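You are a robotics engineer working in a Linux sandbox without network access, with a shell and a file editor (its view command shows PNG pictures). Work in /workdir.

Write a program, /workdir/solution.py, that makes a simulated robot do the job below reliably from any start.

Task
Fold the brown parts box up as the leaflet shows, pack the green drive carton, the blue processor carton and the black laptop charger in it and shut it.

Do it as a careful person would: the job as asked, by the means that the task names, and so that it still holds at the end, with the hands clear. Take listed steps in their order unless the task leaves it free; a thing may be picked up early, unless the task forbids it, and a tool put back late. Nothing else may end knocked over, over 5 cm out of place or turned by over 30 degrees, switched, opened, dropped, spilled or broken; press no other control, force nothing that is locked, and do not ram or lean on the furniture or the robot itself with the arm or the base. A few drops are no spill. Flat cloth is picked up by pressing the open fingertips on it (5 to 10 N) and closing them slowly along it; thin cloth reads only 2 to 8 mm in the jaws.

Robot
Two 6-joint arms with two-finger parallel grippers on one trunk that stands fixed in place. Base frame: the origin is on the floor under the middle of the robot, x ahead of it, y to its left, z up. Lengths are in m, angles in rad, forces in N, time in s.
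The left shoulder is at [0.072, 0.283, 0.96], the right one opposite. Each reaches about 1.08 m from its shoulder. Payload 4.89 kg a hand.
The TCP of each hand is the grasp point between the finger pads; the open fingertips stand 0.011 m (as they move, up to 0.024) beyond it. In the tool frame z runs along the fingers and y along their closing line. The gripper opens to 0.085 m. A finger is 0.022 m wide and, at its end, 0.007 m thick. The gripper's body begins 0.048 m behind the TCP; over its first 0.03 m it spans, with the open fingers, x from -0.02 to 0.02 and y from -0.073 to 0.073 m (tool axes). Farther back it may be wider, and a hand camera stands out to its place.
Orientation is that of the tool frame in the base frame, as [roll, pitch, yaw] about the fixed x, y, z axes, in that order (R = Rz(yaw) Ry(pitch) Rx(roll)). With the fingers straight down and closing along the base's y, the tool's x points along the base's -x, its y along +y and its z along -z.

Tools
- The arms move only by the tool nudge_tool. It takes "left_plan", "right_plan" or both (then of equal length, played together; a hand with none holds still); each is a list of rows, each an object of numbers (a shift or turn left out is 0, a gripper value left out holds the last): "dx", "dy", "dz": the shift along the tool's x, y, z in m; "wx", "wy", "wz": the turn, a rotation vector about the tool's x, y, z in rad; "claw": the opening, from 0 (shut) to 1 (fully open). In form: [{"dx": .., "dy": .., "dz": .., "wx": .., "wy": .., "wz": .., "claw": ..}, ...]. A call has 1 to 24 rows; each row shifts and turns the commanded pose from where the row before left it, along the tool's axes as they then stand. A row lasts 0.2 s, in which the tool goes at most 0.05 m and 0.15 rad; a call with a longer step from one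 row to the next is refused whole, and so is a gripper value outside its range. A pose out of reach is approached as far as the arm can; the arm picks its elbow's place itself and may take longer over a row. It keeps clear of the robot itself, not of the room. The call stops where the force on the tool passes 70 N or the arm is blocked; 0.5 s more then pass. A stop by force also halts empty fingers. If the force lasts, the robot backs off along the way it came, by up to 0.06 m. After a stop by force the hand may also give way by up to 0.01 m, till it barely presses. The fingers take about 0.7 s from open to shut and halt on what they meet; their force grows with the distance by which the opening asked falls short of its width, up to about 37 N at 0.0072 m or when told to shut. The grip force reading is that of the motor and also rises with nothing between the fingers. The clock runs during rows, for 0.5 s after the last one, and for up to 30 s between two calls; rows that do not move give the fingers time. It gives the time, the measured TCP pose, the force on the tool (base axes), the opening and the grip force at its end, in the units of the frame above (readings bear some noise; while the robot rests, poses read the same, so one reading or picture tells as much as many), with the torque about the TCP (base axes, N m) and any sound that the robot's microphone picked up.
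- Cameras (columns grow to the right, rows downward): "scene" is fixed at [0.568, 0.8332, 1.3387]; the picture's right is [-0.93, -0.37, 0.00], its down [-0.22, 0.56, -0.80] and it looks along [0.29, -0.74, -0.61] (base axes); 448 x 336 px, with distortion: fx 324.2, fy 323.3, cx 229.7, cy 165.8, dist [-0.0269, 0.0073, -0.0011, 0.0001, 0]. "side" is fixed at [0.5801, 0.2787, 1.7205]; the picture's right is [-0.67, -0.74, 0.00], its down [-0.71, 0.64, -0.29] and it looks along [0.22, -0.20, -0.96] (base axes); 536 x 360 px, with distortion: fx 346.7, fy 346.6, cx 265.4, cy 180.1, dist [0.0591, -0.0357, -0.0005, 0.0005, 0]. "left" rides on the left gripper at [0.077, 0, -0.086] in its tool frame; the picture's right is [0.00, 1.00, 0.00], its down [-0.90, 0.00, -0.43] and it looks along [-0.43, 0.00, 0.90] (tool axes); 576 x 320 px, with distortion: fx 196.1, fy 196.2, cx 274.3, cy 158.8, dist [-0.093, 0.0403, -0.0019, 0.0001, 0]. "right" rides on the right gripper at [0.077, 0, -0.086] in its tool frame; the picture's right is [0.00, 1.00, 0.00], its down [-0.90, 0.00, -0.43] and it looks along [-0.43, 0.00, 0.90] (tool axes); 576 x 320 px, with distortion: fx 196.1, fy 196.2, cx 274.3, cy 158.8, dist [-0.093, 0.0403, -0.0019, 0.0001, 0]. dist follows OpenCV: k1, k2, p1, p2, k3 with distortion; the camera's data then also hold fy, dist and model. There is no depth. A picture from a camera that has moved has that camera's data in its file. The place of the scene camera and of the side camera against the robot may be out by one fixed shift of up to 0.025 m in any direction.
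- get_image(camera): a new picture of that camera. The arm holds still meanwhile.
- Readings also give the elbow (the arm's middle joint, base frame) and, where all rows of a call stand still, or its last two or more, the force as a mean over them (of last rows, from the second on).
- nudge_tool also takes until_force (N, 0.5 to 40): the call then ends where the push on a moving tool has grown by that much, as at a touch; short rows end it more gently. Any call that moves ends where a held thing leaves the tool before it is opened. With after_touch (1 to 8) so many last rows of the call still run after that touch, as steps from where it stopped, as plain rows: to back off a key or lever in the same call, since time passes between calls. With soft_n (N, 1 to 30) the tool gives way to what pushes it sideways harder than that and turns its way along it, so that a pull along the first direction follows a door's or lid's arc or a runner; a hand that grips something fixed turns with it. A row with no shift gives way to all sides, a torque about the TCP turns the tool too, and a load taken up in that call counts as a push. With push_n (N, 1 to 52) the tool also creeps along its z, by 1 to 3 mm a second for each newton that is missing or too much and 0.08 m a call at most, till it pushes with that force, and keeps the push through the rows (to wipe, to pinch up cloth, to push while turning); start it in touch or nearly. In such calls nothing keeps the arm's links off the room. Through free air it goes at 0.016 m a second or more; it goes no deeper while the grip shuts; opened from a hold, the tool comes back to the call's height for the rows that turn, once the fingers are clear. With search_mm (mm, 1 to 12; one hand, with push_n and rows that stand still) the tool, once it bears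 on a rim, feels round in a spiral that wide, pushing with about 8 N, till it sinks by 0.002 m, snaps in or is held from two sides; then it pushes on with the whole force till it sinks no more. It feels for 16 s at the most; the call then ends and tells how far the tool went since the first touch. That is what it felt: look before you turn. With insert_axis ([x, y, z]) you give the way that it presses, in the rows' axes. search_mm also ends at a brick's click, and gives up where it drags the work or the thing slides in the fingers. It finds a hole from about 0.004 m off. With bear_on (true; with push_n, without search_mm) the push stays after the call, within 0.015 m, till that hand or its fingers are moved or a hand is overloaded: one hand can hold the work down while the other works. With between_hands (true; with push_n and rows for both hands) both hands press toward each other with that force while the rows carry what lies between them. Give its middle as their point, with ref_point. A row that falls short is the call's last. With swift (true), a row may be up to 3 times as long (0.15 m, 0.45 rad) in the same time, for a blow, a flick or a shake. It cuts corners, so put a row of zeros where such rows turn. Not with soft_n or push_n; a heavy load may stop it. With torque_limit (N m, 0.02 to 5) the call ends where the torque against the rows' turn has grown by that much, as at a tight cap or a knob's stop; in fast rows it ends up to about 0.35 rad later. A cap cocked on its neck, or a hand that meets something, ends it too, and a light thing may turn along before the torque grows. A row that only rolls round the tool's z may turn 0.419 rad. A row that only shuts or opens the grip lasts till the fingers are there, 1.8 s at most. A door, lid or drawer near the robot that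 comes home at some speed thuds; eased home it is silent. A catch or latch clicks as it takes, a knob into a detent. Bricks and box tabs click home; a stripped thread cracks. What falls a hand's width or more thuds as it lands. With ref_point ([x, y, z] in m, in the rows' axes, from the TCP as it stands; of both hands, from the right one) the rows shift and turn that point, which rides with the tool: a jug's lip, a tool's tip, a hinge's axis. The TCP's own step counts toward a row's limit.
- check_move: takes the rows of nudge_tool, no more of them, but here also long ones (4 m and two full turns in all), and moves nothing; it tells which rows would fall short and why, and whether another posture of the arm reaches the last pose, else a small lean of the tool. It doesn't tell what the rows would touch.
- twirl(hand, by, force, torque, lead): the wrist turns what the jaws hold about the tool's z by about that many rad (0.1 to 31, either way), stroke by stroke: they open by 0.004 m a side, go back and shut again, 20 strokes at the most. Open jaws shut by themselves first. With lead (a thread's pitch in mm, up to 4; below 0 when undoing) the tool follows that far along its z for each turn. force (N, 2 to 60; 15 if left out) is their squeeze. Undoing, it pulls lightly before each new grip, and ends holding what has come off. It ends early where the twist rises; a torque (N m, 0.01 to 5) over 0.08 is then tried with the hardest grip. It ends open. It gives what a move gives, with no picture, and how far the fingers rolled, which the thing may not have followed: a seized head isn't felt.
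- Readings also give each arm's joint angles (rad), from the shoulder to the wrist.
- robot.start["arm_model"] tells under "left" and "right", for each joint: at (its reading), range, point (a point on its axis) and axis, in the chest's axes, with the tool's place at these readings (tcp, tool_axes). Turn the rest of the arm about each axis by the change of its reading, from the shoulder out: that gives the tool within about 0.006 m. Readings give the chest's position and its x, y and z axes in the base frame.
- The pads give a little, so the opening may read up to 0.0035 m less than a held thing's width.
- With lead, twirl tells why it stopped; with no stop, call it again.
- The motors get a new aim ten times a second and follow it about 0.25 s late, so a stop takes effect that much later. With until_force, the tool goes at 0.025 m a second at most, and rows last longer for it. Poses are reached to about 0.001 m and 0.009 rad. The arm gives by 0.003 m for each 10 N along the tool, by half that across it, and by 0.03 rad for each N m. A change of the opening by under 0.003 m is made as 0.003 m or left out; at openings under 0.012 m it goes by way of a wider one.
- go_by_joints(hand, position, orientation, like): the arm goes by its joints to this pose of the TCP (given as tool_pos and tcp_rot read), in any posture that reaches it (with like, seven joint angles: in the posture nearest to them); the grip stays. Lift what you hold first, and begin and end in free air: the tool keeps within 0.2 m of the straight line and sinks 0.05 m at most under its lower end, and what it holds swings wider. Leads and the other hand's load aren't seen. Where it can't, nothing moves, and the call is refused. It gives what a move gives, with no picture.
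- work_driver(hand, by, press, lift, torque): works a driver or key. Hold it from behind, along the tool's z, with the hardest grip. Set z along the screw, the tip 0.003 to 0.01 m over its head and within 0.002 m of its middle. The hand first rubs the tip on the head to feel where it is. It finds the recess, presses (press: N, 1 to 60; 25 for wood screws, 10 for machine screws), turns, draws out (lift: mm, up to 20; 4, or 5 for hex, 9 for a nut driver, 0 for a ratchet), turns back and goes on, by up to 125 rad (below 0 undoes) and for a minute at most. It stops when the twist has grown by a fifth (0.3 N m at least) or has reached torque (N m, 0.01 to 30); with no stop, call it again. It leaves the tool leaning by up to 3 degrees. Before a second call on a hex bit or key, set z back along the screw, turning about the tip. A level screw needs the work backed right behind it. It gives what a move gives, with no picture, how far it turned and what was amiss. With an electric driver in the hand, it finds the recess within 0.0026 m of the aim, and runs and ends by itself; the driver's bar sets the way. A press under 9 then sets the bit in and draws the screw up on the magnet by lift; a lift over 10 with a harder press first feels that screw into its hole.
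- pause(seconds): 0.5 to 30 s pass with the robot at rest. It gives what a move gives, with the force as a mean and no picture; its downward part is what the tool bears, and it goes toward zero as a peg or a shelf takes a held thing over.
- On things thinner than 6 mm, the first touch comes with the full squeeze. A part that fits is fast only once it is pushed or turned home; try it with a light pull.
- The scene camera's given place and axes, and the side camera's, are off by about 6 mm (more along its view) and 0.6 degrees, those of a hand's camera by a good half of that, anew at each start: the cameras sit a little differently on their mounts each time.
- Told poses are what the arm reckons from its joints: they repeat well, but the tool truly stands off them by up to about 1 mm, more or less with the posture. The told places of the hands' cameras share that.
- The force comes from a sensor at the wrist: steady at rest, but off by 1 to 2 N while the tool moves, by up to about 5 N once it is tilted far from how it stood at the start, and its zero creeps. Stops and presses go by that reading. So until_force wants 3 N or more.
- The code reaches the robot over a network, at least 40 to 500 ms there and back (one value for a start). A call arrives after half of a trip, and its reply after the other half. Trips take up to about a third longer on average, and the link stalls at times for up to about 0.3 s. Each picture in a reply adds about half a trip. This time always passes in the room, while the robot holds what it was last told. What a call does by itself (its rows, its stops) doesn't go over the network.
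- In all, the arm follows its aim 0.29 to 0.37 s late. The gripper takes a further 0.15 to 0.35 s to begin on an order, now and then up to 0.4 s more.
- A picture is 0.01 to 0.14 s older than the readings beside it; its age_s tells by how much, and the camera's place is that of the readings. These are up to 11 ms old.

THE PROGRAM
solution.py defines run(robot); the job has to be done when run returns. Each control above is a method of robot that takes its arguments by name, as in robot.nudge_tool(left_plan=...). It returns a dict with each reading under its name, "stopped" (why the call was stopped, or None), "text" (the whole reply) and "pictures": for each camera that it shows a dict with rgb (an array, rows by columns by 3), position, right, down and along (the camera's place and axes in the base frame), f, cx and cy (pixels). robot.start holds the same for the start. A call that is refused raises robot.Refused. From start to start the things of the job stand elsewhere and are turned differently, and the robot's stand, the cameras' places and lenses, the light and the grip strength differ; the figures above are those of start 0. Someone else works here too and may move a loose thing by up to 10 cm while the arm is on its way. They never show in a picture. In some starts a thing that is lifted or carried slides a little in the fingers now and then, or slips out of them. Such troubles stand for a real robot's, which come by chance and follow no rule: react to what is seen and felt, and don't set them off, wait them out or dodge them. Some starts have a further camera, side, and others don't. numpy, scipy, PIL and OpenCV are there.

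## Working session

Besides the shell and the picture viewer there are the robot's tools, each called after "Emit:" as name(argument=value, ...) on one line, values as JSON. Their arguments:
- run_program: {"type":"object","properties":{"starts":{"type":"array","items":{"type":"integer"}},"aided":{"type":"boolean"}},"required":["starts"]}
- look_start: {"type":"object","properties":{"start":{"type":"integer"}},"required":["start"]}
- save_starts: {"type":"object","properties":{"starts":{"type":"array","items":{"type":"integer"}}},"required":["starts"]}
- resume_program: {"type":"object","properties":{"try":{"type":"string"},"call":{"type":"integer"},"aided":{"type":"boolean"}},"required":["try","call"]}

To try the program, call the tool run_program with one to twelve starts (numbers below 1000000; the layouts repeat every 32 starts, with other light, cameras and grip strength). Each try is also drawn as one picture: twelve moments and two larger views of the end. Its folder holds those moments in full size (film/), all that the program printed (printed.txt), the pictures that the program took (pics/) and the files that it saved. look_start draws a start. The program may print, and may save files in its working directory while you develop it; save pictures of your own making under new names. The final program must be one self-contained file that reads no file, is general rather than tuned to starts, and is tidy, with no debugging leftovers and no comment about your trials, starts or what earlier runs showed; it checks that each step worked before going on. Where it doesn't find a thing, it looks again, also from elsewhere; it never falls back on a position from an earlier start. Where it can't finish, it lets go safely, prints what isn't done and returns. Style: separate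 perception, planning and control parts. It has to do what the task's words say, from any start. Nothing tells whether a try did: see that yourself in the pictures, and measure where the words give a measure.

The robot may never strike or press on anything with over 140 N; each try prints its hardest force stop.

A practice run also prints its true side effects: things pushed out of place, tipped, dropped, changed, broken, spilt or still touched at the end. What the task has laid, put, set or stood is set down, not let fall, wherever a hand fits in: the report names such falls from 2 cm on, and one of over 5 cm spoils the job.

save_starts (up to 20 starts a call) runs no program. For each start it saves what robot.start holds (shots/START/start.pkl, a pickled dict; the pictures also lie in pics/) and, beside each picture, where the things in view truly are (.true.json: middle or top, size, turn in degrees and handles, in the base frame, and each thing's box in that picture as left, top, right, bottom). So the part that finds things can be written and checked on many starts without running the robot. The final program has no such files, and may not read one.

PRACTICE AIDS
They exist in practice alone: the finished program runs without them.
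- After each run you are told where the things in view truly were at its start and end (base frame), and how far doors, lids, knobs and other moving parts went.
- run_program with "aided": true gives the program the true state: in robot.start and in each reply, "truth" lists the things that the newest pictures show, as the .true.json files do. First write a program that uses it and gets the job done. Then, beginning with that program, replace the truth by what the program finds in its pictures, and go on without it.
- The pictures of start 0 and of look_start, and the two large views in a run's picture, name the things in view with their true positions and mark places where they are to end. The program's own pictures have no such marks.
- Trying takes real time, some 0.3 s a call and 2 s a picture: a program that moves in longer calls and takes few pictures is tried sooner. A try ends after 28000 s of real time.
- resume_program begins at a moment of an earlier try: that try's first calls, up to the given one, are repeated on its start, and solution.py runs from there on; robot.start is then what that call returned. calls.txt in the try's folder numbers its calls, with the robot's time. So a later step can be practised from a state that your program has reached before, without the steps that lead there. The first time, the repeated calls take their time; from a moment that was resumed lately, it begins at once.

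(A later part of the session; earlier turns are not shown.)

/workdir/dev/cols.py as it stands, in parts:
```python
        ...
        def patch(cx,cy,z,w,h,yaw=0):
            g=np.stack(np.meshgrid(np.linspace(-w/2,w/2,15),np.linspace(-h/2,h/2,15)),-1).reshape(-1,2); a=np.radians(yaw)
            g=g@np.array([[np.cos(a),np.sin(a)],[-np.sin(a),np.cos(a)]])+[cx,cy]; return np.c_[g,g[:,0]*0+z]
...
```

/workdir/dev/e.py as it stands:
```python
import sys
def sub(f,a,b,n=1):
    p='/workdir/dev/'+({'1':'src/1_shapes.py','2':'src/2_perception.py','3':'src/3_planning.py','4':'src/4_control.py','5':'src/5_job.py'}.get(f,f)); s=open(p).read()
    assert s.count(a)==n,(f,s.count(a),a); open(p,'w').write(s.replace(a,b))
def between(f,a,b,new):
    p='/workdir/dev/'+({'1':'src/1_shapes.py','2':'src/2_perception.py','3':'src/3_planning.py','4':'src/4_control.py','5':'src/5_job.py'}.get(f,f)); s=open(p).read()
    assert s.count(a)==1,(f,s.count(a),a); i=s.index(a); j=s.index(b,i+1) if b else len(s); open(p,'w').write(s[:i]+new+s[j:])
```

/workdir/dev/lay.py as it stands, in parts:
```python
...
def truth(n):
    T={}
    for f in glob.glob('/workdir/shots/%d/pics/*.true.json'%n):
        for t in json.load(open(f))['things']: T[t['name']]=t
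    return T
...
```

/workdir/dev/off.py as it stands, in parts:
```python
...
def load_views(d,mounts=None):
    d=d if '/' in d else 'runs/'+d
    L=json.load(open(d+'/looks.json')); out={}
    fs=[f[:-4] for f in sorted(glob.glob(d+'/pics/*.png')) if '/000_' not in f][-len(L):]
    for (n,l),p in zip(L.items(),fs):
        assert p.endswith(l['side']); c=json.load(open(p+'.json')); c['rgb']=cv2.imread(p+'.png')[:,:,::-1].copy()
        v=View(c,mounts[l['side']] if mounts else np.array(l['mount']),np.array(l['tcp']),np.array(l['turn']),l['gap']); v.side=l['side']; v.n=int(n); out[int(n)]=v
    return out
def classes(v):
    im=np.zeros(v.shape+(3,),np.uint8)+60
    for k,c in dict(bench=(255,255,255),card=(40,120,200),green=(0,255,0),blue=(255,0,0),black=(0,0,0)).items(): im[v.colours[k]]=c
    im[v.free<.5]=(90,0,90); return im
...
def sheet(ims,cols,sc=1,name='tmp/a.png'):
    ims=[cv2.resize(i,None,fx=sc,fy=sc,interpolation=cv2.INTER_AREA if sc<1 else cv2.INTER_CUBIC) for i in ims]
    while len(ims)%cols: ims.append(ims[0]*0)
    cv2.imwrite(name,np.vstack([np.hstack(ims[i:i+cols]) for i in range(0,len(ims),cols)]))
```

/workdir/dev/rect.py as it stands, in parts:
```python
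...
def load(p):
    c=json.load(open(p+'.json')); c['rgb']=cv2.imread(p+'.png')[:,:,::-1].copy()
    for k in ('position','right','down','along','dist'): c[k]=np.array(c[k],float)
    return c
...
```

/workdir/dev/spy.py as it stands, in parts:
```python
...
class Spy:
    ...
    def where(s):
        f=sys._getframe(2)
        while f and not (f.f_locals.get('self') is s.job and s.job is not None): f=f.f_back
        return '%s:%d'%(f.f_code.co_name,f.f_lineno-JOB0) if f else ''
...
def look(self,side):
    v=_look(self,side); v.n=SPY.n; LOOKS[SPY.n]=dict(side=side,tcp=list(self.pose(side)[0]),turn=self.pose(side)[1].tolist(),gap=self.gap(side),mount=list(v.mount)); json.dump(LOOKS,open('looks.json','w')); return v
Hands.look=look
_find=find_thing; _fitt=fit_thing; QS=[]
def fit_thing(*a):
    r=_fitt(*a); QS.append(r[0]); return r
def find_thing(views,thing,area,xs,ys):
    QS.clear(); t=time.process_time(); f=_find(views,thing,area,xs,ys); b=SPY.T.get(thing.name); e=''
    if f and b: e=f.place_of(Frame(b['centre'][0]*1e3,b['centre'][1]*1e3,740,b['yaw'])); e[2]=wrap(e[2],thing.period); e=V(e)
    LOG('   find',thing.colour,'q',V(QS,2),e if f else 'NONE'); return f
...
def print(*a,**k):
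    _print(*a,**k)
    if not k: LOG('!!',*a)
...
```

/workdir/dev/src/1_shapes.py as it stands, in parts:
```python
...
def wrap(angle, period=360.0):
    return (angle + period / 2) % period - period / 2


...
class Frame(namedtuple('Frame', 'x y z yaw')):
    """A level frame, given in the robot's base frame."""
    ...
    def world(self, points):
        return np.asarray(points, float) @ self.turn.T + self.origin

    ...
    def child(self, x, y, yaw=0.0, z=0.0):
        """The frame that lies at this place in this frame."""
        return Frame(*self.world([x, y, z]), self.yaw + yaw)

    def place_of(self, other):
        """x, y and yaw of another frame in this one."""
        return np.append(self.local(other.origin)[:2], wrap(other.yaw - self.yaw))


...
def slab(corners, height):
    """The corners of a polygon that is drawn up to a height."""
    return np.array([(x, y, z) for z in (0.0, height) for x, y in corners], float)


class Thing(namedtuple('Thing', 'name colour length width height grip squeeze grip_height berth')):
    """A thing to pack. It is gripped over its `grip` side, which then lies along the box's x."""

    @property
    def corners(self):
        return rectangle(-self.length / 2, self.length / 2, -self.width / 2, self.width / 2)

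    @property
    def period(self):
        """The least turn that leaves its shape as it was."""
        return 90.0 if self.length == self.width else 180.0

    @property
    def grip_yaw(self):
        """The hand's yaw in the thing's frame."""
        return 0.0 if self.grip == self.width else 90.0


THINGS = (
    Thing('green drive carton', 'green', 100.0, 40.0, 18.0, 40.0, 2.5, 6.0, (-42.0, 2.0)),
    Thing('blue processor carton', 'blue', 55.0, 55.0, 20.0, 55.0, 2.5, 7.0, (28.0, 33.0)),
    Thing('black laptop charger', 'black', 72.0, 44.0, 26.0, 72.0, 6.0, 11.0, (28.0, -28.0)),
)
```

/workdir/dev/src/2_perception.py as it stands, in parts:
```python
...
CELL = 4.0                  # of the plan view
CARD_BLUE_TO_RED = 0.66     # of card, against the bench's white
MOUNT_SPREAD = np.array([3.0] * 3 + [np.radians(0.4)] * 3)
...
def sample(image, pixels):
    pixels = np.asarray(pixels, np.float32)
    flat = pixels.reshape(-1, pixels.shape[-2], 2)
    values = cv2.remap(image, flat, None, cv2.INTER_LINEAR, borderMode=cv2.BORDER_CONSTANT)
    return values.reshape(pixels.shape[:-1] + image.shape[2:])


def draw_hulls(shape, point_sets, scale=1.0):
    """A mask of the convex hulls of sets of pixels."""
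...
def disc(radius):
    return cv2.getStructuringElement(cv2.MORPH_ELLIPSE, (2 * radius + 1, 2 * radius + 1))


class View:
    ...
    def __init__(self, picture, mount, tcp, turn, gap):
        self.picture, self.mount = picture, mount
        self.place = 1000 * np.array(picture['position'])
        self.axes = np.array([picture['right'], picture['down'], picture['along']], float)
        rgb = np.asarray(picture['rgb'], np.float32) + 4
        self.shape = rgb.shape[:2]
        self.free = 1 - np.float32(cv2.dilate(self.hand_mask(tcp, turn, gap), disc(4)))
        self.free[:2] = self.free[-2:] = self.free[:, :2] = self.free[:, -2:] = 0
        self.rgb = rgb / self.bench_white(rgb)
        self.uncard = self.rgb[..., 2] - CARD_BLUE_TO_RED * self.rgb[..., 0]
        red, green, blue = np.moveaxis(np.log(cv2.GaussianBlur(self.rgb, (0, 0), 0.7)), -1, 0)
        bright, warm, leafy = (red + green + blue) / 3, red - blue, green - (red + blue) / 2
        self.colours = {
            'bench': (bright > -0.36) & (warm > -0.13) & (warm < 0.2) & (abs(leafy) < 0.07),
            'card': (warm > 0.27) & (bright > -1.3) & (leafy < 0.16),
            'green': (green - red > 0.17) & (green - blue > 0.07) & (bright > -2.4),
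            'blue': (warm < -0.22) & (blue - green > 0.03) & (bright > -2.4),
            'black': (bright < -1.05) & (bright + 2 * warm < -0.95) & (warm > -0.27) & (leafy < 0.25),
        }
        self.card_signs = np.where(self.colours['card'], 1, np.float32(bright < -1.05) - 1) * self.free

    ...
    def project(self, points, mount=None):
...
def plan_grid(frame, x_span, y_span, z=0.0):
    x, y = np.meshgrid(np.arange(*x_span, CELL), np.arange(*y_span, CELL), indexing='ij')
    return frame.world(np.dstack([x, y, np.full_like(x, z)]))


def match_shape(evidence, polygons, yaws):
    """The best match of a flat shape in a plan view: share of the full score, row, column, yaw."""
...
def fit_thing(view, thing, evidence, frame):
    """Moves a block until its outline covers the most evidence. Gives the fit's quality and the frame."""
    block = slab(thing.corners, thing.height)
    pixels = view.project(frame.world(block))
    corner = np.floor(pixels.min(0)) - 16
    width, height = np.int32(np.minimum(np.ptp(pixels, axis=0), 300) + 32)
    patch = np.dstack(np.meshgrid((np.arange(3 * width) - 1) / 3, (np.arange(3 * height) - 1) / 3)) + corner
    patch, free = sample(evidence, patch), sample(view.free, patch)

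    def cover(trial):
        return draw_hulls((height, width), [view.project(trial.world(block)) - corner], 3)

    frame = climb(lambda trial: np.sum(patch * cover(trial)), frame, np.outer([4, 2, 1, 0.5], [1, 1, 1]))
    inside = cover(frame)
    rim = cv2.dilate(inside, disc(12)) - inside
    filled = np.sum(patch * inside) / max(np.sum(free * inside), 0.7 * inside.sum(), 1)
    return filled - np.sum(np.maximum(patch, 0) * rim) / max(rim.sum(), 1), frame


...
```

View /workdir/tmp/a.png

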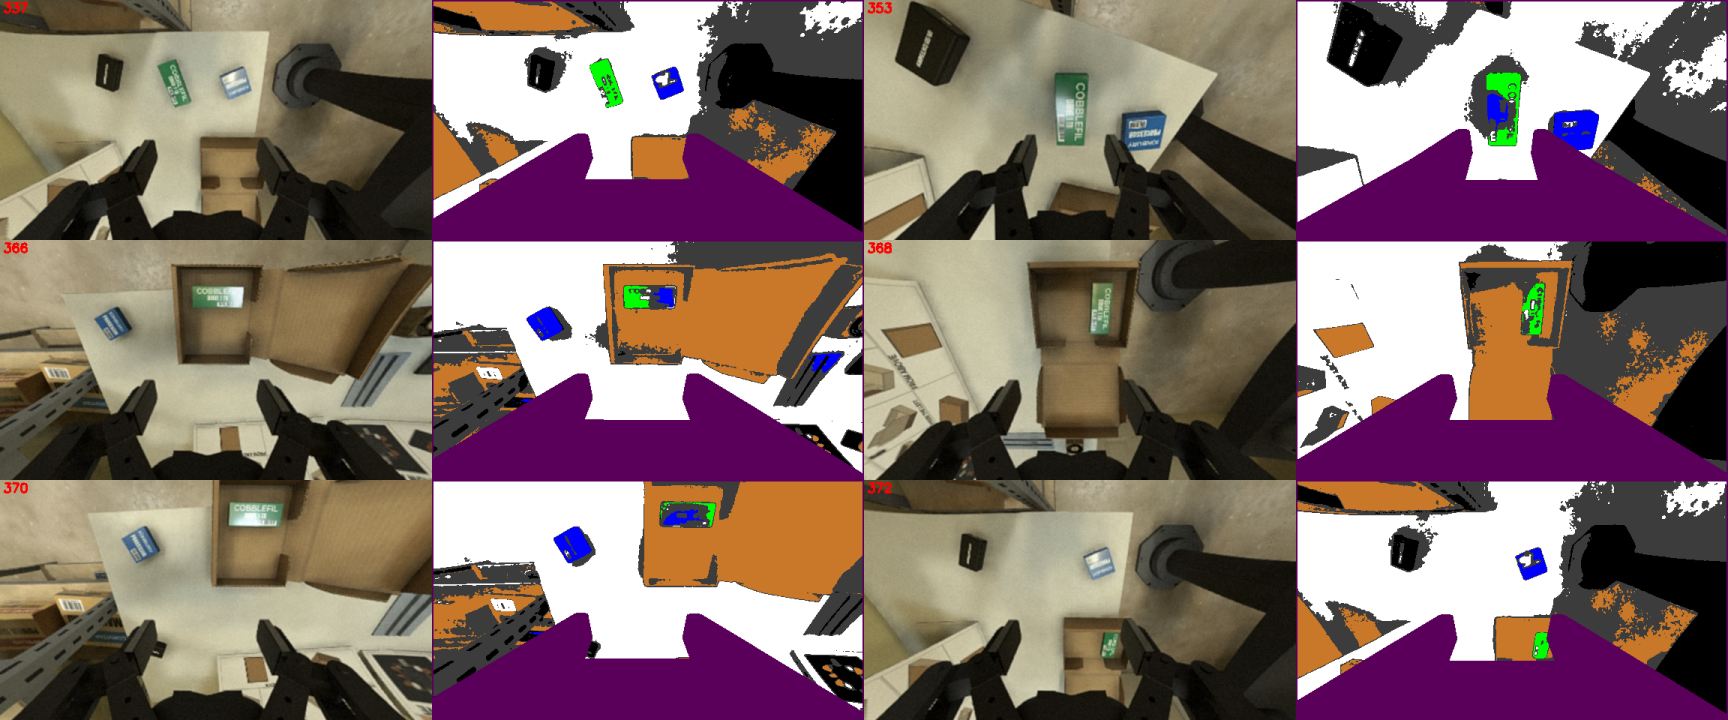

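```bash
cd /workdir/dev && cat > /tmp/ed.py <<'EOF'
from e import *
between('2',"def find_thing(","def fit_thing(",'''def evidence_of(view, colour, lettering):
    """For each pixel, from -1 to 1, whether it shows a thing of this colour. Print and glare on it count as well."""
    colours = view.colours
    mask = cv2.morphologyEx(np.uint8(colours[colour]), cv2.MORPH_CLOSE, disc(lettering))
    evidence = np.where(colours['bench'] | colours['card'], -1, -0.4)
    if colour != 'black':
        patches = cv2.findContours(mask, cv2.RETR_EXTERNAL, cv2.CHAIN_APPROX_SIMPLE)[0]
        mask = draw_hulls(view.shape, [np.float32(patch[:, 0]) for patch in patches])
    if colour == 'green':
        evidence[colours['glare']] = 0.5
    return np.float32(np.where(mask, 1, evidence) * view.free)


def find_thing(views, thing, area, x_span, y_span):
    """The frame of a thing that stands in this part of `area`, or None."""
    grid = plan_grid(area, x_span, y_span, thing.height * 0.75)
    yaws = np.arange(0.0, thing.period, 10)
    found = []
    for view in views:
        evidence = evidence_of(view, thing.colour, int(np.clip(8 * view.picture['f'] / (view.place[2] - area.z), 4, 12)))
        score, row, column, yaw = match_shape(sample(evidence, view.project(grid)), [thing.corners], yaws)
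        if score > 0.25:
            found.append(fit_thing(view, thing, evidence, Frame(*grid[row, column, :2], area.z, area.yaw + yaw)))
    quality, frame = max(found, default=(0.0, None))
    return frame if quality > 0.6 else None


''')
sub('2',"            'black': (bright < -1.05) & (bright + 2 * warm < -0.95)","            'glare': (warm < -0.08) & (bright > -1.2),\n            'black': (bright < -1.05) & (bright + 2 * warm < BLACK)")
sub('2',"CARD_BLUE_TO_RED = 0.66 ","BLACK = -0.95\nCARD_BLUE_TO_RED = 0.66 ")
sub('spy.py',"mount=list(v.mount)); json.dump(LOOKS","mount=list(v.mount),box=list(SPY.job.box or []),bench=list(SPY.job.bench or []),truth={t.colour:[*SPY.T[t.name]['centre'],SPY.T[t.name]['yaw'],SPY.T[t.name]['tilt']] for t in THINGS if t.name in SPY.T}); json.dump(LOOKS")
EOF
PYTHONPATH=. python3 /tmp/ed.py; cd /workdir; cat > dev/t_things.py <<'EOF'
exec(open('dev/off.py').read())
_f=fit_thing; Q=[]
def fit_thing(*a):
    r=_f(*a); Q.append(r); return r
def test(v,t,area,xs,ys,tf):
    Q.clear(); find_thing([v],t,area,xs,ys)
    if not Q: return None
    q,f=Q[0]; e=f.place_of(tf); return q,np.hypot(*e[:2]),abs(wrap(e[2],t.period))
def fmt(r): return '     -      ' if r is None else '%5.2f%4.0f%3.0f'%r
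EOF
cat > /tmp/a.py <<'EOF'
exec(open('dev/t_things.py').read())
for run,ns in (('036_start0',[337,340,353,355,372]),('036_start1',[]),('036_start5',[]),('036_start13',[]),('036_start22',[]),('036_start28',[461])):
    T=truth(int(run.split('start')[1])); st=json.load(open('runs/%s/states.json'%run))['2']; bench=Frame(*st['bench']); M={k:np.array(v) for k,v in st['mounts'].items()}
    R={}
    for BLACK in (-.95,-1.2,-1.45):
        V=load_views(run,M)
        for n in list(V)[1:4:2]+ns:
            for t in THINGS:
                if t.colour=='black' or BLACK==-.95:
                    b=T[t.name]; R.setdefault(n,[]).append(fmt(test(V[n],t,bench,(0,460),(0,700),Frame(b['centre'][0]*1e3,b['centre'][1]*1e3,740,b['yaw']))))
    for n in R: print('%-12s%4d'%(run,n),' |'.join(R[n]))
for run,box,ns in (('036_start0',Frame(638,111,743,-2),[366,368,370]),('031_start9',Frame(636,111,743,-1),[235,237,263,293,295,300])):
    R={}
    for BLACK in (-.95,-1.2,-1.45):
        V=load_views(run)
        for n in ns:
            for t in THINGS:
                if t.colour=='black' or BLACK==-.95: R.setdefault(n,[]).append(fmt(test(V[n],t,box,(-90,90),(-75,75),box.child(*t.berth,90-t.grip_yaw))))
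    for n in R: print('%-12s%4d'%(run,n),' |'.join(R[n]))
EOF
python3 /tmp/a.py
```

```text
036_start0     3  0.90   1  0 | 0.92   2  1 | 0.56   1  4 | 0.05   2  4 |-0.22   4 19
036_start0     6  0.94   1  0 | 0.94   1  0 | 0.69   3  0 | 0.38   3  3 |     -      
036_start0   337  0.93   0  0 | 0.94   1  1 | 0.68   3  2 | 0.31   4  4 |     -      
036_start0   340  0.90   1  1 | 0.95   1  1 | 0.70   1  1 | 0.47   2  0 |-0.12   2  0
036_start0   353  0.83  29  1 | 0.96   1  1 | 0.79   3  0 | 0.70   4  0 |-0.13  21 36
036_start0   355  0.81  28  1 | 0.95   1  0 | 0.41  19 88 | 0.39  19 89 |     -      
036_start0   372  0.79 311 18 | 0.94   0  1 | 0.69   2  1 | 0.36   3  1 | 0.00 220 24
036_start1     3  0.95   1  1 | 0.94   2  0 | 0.59   1  0 | 0.10   2  0 |-0.16   2  0
036_start1     6  0.85   2  1 | 0.94   1  1 | 0.70   1  0 | 0.01   1  2 |-0.23   2  1
036_start5     3  0.92   1  1 | 0.91   0  1 | 0.47   3  6 |-0.15   4  6 |     -      
036_start5     6  0.94   1  1 | 0.93   0  1 | 0.70   5  1 | 0.07   5  1 | 0.00 223 76
036_start13    3  0.93   3  1 | 0.93   0  1 | 0.68   2  2 | 0.51   3  4 |     -      
036_start13    6  0.94   1  0 | 0.94   2  0 | 0.82   2  0 |-0.10   3  3 |     -      
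036_start22    3  0.91   5  1 | 0.94   3  0 | 0.48  10  2 | 0.41  12  0 | 0.00 286 83
036_start22    6  0.92   2  1 | 0.93   1  1 | 0.70   4  3 | 0.55   5  7 |     -      
036_start28    3  0.91   2  1 | 0.93   1  1 | 0.56   2  7 | 0.21   1  5 |-0.21   3  7
036_start28    6  0.94   1  1 | 0.91   2  0 | 0.70   2  1 | 0.52   2  3 |-0.16   9 18
036_start28  461  0.94   1  0 | 0.89   2  1 | 0.70   2  1 | 0.61   3  1 |-0.16   8 27
036_start0   366  0.69   2  0 |-0.03  64  2 |     -       |     -       |     -      
036_start0   368  0.80   2  2 |     -       |     -       |     -       |     -      
036_start0   370  0.67   3  1 | 0.07  71 34 |     -       |     -       |     -      
031_start9   235  0.89   0  0 |     -       | 0.51  95 81 | 0.00  77 76 |     -      
031_start9   237  0.86   2  1 |     -       | 0.22 118 16 |     -       |     -      
031_start9   263  0.94   1  0 | 0.88   1  0 |     -       |     -       |     -      
031_start9   293  0.94   3  0 | 0.89   1  0 | 0.38   5  0 | 0.59   3  0 | 0.64   3  5
031_start9   295  0.95   2  0 | 0.87   1  1 | 0.45  26  2 | 0.24  10 20 | 0.49   5 25
031_start9   300  0.91   2  0 | 0.93   2  2 | 0.65   4  8 | 0.58   4  9 |-0.03   5 12
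```

```bash
cd /workdir && cat > /tmp/a.py <<'EOF'
exec(open('dev/t_things.py').read())
ims=[];t=THINGS[2]
for run,ns in (('036_start0',[337,353]),('036_start1',[]),('036_start5',[]),('036_start13',[]),('036_start22',[]),('036_start28',[])):
    T=truth(int(run.split('start')[1])); st=json.load(open('runs/%s/states.json'%run))['2']; M={k:np.array(v) for k,v in st['mounts'].items()}
    V=load_views(run,M); b=T[t.name]; fr=Frame(b['centre'][0]*1e3,b['centre'][1]*1e3,740,b['yaw'])
    for n in list(V)[1:4:2]+ns:
        v=V[n]; px=v.project(fr.world(slab(t.corners,t.height))); m=draw_hulls(v.shape,[px])
        red, green, blue = np.moveaxis(np.log(cv2.GaussianBlur(v.rgb, (0, 0), 0.7)), -1, 0)
        bright, warm = (red + green + blue) / 3, red - blue
        i=(cv2.erode(m,disc(2))>0)&(v.free>.5); o=((cv2.dilate(m,disc(6))-cv2.dilate(m,disc(2)))>0)&(v.free>.5)
        f=lambda a,k,p:' '.join('%5.2f'%x for x in np.percentile(a[k],p))
        if i.sum()>10: print(run[4:],n,'in bright',f(bright,i,[20,50,80]),'warm',f(warm,i,[20,50,80]),'| rim bright',f(bright,o,[3,15,50]),'warm',f(warm,o,[50]))
        c=px.mean(0); a=raw(v); a=cv2.getRectSubPix(a,(72,72),tuple(map(float,c))); a=cv2.resize(a,None,fx=3,fy=3,interpolation=cv2.INTER_CUBIC)
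        cv2.polylines(a,[cv2.convexHull(np.int32((px-c+36)*3))],True,(0,0,255)); ims.append(a)
sheet(ims,7)
EOF
python3 /tmp/a.py
```

```text
start0 3 in bright -2.09 -1.87 -1.33 warm  0.19  0.29  0.40 | rim bright -0.36 -0.32 -0.25 warm  0.08
start0 6 in bright -2.02 -1.88 -1.49 warm  0.18  0.30  0.41 | rim bright -0.55 -0.46 -0.35 warm  0.08
start0 337 in bright -2.00 -1.87 -1.52 warm  0.20  0.31  0.40 | rim bright -0.52 -0.46 -0.34 warm  0.09
start0 353 in bright -2.07 -1.93 -1.59 warm  0.17  0.34  0.43 | rim bright -0.74 -0.62 -0.33 warm  0.06
start1 3 in bright -2.04 -1.80 -1.53 warm  0.12  0.24  0.36 | rim bright -0.28 -0.24 -0.18 warm  0.05
start1 6 in bright -1.89 -1.79 -1.51 warm  0.14  0.29  0.38 | rim bright -0.33 -0.29 -0.21 warm  0.07
start5 3 in bright -2.04 -1.89 -1.47 warm  0.20  0.35  0.47 | rim bright -0.34 -0.28 -0.22 warm  0.07
start5 6 in bright -1.99 -1.91 -1.66 warm  0.22  0.36  0.41 | rim bright -0.46 -0.38 -0.31 warm  0.05
start13 3 in bright -1.81 -1.72 -1.38 warm  0.13  0.21  0.26 | rim bright -0.70 -0.43 -0.18 warm  0.01
start13 6 in bright -1.52 -1.34 -1.26 warm  0.10  0.13  0.16 | rim bright -0.49 -0.43 -0.30 warm  0.01
start22 3 in bright -2.09 -1.83 -1.64 warm  0.17  0.24  0.30 | rim bright -0.45 -0.33 -0.25 warm  0.06
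start22 6 in bright -1.84 -1.76 -1.45 warm  0.13  0.23  0.31 | rim bright -0.46 -0.39 -0.24 warm  0.03
start28 3 in bright -2.04 -1.78 -1.24 warm  0.15  0.26  0.34 | rim bright -0.64 -0.39 -0.26 warm  0.10
start28 6 in bright -1.96 -1.83 -1.28 warm  0.12  0.23  0.33 | rim bright -0.56 -0.46 -0.28 warm  0.04
```

View /workdir/tmp/a.png

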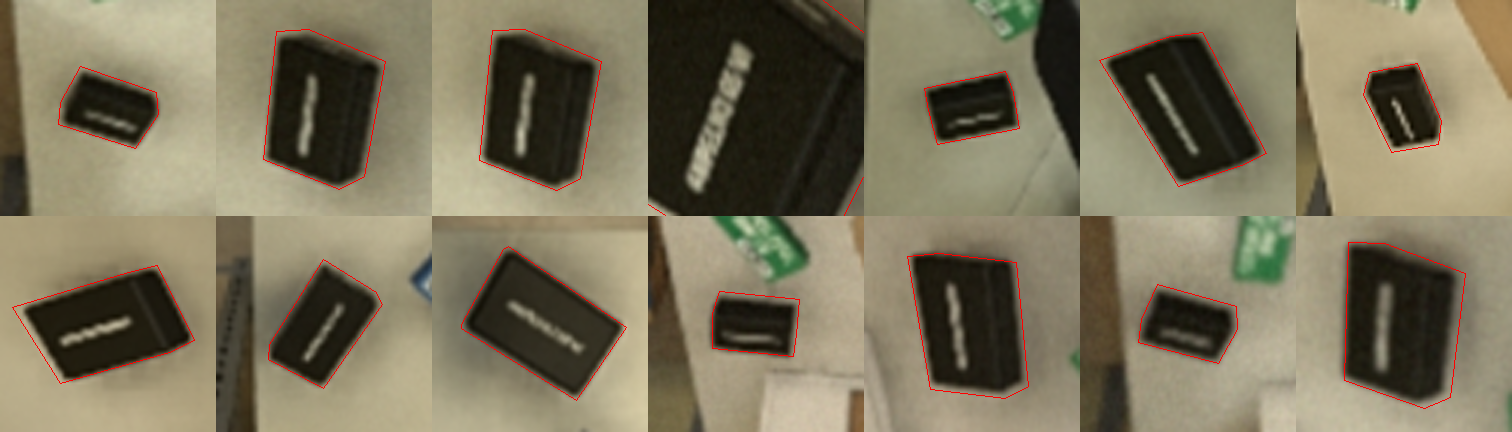

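```bash
cd /workdir/dev && cat > /tmp/ed.py <<'EOF'
from e import *
between('2',"def evidence_of(","def fit_thing(",'''def colour_evidence(view, colour, lettering):
    """For each pixel, from -1 to 1, whether it shows a carton of this colour. Print and glare on it count as well."""
    colours = view.colours
    mask = cv2.morphologyEx(np.uint8(colours[colour]), cv2.MORPH_CLOSE, disc(lettering))
    patches = cv2.findContours(mask, cv2.RETR_EXTERNAL, cv2.CHAIN_APPROX_SIMPLE)[0]
    mask = draw_hulls(view.shape, [np.float32(patch[:, 0]) for patch in patches])
    rest = np.where(colours['bench'] | colours['card'], -1, -0.4)
    return [np.where(mask, 1, np.where(colours['glare'] & (colour == 'green'), 0.5, rest))]


def dark_evidence(view, lettering):
    """The same for a black thing, once for each of several shades that its surroundings may lie in."""
    bright = cv2.morphologyEx(view.bright, cv2.MORPH_OPEN, disc(lettering))
    coloured = cv2.morphologyEx(np.uint8(view.colours['green'] | view.colours['blue']), cv2.MORPH_OPEN, disc(2))
    coloured = cv2.morphologyEx(coloured, cv2.MORPH_CLOSE, disc(lettering))
    return [np.where(coloured, -1, np.clip((level - bright) / 0.15, -1, 1)) for level in np.arange(-0.75, -2.1, -0.25)]


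def find_thing(views, thing, area, x_span, y_span):
    """The frame of a thing that stands in this part of `area`, or None."""
    grid = plan_grid(area, x_span, y_span, thing.height * 0.75)
    yaws = np.arange(0.0, thing.period, 10)
    found = []
    for view in views:
        lettering = int(np.clip(8 * view.picture['f'] / (view.place[2] - area.z), 4, 12))
        pixels = view.project(grid)
        options = dark_evidence(view, lettering) if thing.colour == 'black' else colour_evidence(view, thing.colour, lettering)
        options = [np.float32(evidence * view.free) for evidence in options]
        (score, row, column, yaw), index = max((match_shape(sample(evidence, pixels), [thing.corners], yaws), index)
                                               for index, evidence in enumerate(options))
        if score > 0.25:
            start = Frame(*grid[row, column, :2], area.z, area.yaw + yaw)
            found += [fit_thing(view, thing, evidence, start) for evidence in options[max(index - 1, 0):index + 2]]
    quality, frame = max(found, default=(0.0, None))
    return frame if quality > 0.6 else None


''')
sub('2',"            'black': (bright < -1.05) & (bright + 2 * warm < BLACK) & (warm > -0.27) & (leafy < 0.25),\n","")
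sub('2',"BLACK = -0.95\n","")
sub('2',"        self.card_signs = ","        self.bright = bright\n        self.card_signs = ")
sub('off.py',",black=(0,0,0))",")")
sub('t_things.py',"q,f=Q[0]","q,f=max(Q)")
EOF
PYTHONPATH=. python3 /tmp/ed.py; cd /workdir; cat > /tmp/a.py <<'EOF'
exec(open('dev/t_things.py').read())
t=THINGS[2]; t0=time.time(); c=0
for run,ns in (('036_start0',[337,340,353,355,372]),('036_start1',[]),('036_start5',[]),('036_start13',[]),('036_start22',[]),('036_start28',[461])):
    T=truth(int(run.split('start')[1])); st=json.load(open('runs/%s/states.json'%run))['2']; bench=Frame(*st['bench']); M={k:np.array(v) for k,v in st['mounts'].items()}
    V=load_views(run,M); b=T[t.name]
    print(run,' |'.join('%3d'%n+fmt(test(V[n],t,bench,(0,460),(0,700),Frame(b['centre'][0]*1e3,b['centre'][1]*1e3,740,b['yaw']))) for n in list(V)[:4]+ns))
for run,box,ns in (('036_start0',Frame(638,111,743,-2),[366,368,370]),('031_start9',Frame(636,111,743,-1),[235,237,263,293,295,300])):
    V=load_views(run)
    print(run,' |'.join('%3d'%n+fmt(test(V[n],t,box,(-90,90),(-75,75),box.child(*t.berth,90-t.grip_yaw))) for n in ns))
t0=time.time(); find_thing([V[300]],t,bench,(0,460),(0,700)); print(time.time()-t0)
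EOF
python3 /tmp/a.py
```

```text
036_start0   2 0.55   9 15 |  3 0.48   6  6 |  5-0.03 511  4 |  6 0.64   4  0 |337 0.71   2  1 |340 0.64   5  4 |353 0.71   3  0 |355 0.51 306 70 |372 0.80   1  2
036_start1   2 0.58 174 76 |  3 0.45   4  3 |  5-0.25 409  3 |  6 0.66   0  5
036_start5   2 0.39   6 74 |  3 0.62   1  7 |  5-0.04 448 48 |  6 0.81   1  0
036_start13   2 0.58   4 11 |  3 0.73   3  5 |  5-0.07 555 87 |  6 0.88   1  1
036_start22   2 0.54  12 15 |  3 0.57   7  0 |  5     -       |  6 0.62   1  7
036_start28   2 0.38  19  9 |  3 0.43   3 13 |  5 0.30 466 47 |  6 0.60   2  1 |461 0.61   2  0
036_start0 366 0.54  27  2 |368 0.65  39  2 |370 0.57 110 78
031_start9 235 0.59 107 89 |237 0.60 105 89 |263 0.39  26 87 |293 0.45   7  0 |295 0.17  14 17 |300 0.80   1  0
0.07085514068603516
```

```bash
cd /workdir && cat > /tmp/a.py <<'EOF'
exec(open('dev/t_things.py').read())
ims=[]
for run,n in (('036_start28',6),('036_start0',368),('031_start9',237),('031_start9',293)):
    v=load_views(run)[n]; E=dark_evidence(v,4)
    ims+=[raw(v)[:200,90:400]]+[cv2.cvtColor(np.uint8(127+127*e*v.free),cv2.COLOR_GRAY2BGR)[:200,90:400] for e in E[:5]]
sheet(ims,6,.85)
EOF
python3 /tmp/a.py
```

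```text
(no output)
```

View /workdir/tmp/a.png

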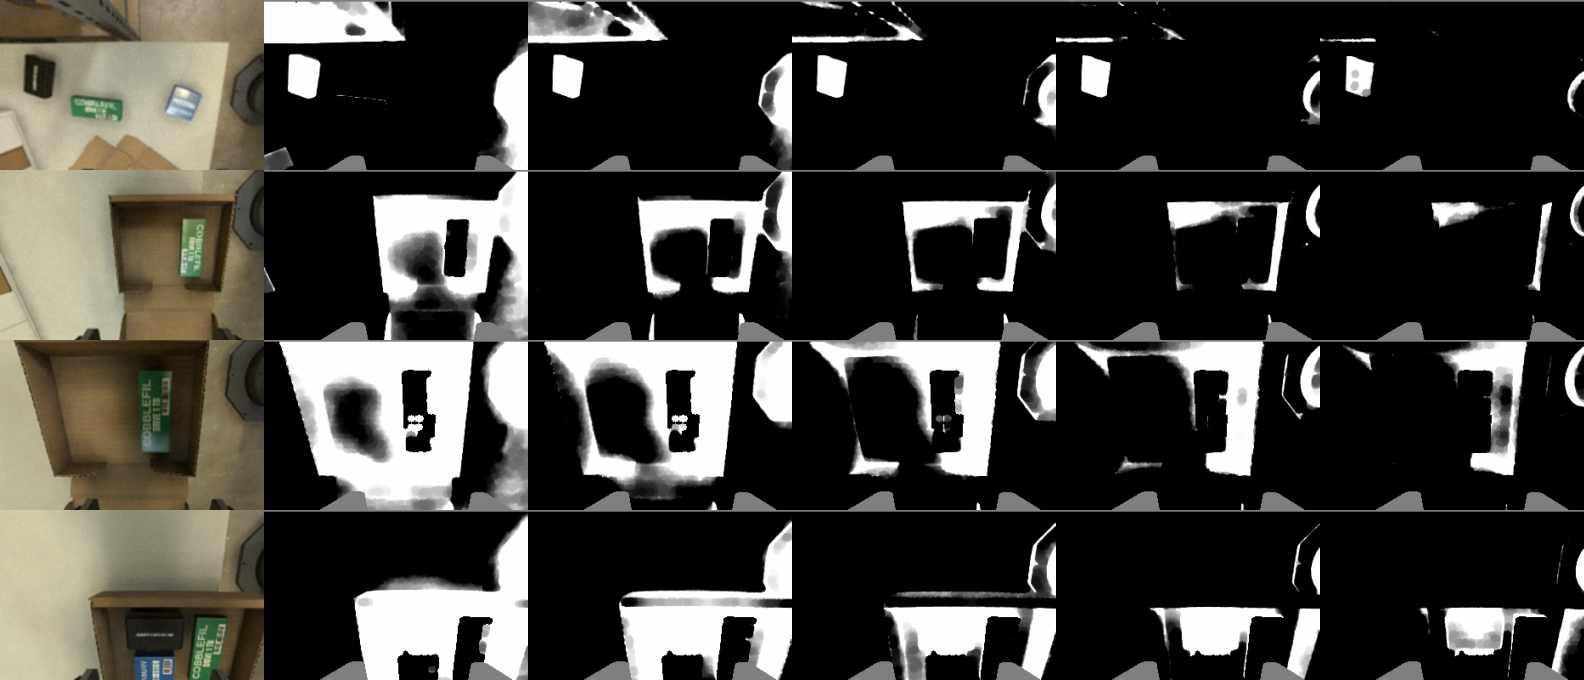

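```bash
cd /workdir/dev && cat > /tmp/ed.py <<'EOF'
from e import *
sub('2',"    block = slab(thing.corners, thing.height)\n","    block = slab(thing.corners, thing.height)\n    block -= thing.rounding * np.sign(block - block.mean(0))\n")
sub('2',"    return filled - np.sum(np.maximum(patch, 0) * rim) / max(rim.sum(), 1), frame\n",'''    quality = filled - np.sum(np.maximum(patch, 0) * rim) / max(rim.sum(), 1)
    if thing.colour == 'black' and not shows_print(view, thing, frame):
        quality *= 0.72
    return quality, frame


def shows_print(view, thing, frame):
    """Whether a light line of print runs along the top, which tells a black thing from a shadow."""
    top = sample(view.bright, view.project(plan_grid(frame, (-16, 17), (-14, 15), thing.height)))
    return np.mean(top[:, 1:-1].max(1) - np.median(top, axis=1) > 0.3) > 0.6
''')
sub('1',"'name colour length width height grip squeeze grip_height berth'","'name colour length width height rounding grip squeeze grip_height berth'")
sub('1',"100.0, 40.0, 18.0, 40.0","100.0, 40.0, 18.0, 0.0, 40.0")
sub('1',"55.0, 55.0, 20.0, 55.0","55.0, 55.0, 20.0, 0.0, 55.0")
sub('1',"72.0, 44.0, 26.0, 72.0","72.0, 44.0, 26.0, 2.2, 72.0")
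EOF
PYTHONPATH=. python3 /tmp/ed.py; cd /workdir; cat > /tmp/a.py <<'EOF'
exec(open('dev/t_things.py').read())
t=THINGS[2]; t0=time.time(); c=0
for run,ns in (('036_start0',[337,340,353,355,372]),('036_start1',[]),('036_start5',[]),('036_start13',[]),('036_start22',[]),('036_start28',[461])):
    T=truth(int(run.split('start')[1])); st=json.load(open('runs/%s/states.json'%run))['2']; bench=Frame(*st['bench']); M={k:np.array(v) for k,v in st['mounts'].items()}
    V=load_views(run,M); b=T[t.name]
    print(run,' |'.join('%3d'%n+fmt(test(V[n],t,bench,(0,460),(0,700),Frame(b['centre'][0]*1e3,b['centre'][1]*1e3,740,b['yaw']))) for n in list(V)[:4]+ns))
for run,box,ns in (('036_start0',Frame(638,111,743,-2),[366,368,370]),('031_start9',Frame(636,111,743,-1),[235,237,263,293,295,300])):
    V=load_views(run)
    print(run,' |'.join('%3d'%n+fmt(test(V[n],t,box,(-90,90),(-75,75),box.child(*t.berth,90-t.grip_yaw))) for n in ns))
EOF
python3 /tmp/a.py
```

```text
036_start0   2 0.80   2  1 |  3 0.79   2  2 |  5 0.04 513  5 |  6 0.94   2  0 |337 0.95   1  0 |340 0.94   3  0 |353 0.88   1  1 |355 0.56 302 66 |372 0.95   1  0
036_start1   2 0.45 172 73 |  3 0.75   1  2 |  5-0.11 413 11 |  6 0.95   1  0
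036_start5   2 0.54   4 60 |  3 0.89   3  1 |  5 0.06 453 46 |  6 0.93   2  1
036_start13   2 0.88   3  2 |  3 0.91   2  1 |  5 0.03 556 89 |  6 0.92   1  1
036_start22   2 0.74   8  7 |  3 0.69   3  0 |  5     -       |  6 0.92   2  0
036_start28   2 0.56  10 14 |  3 0.70   2  4 |  5 0.21 467 47 |  6 0.91   3  0 |461 0.91   3  0
036_start0 366 0.32  29  2 |368 0.51  42  2 |370 0.44 108 77
031_start9 235 0.45 108 88 |237 0.32 107 88 |263 0.25  30 87 |293 0.45  15  2 |295 0.23  16  4 |300 0.87   0  0
```

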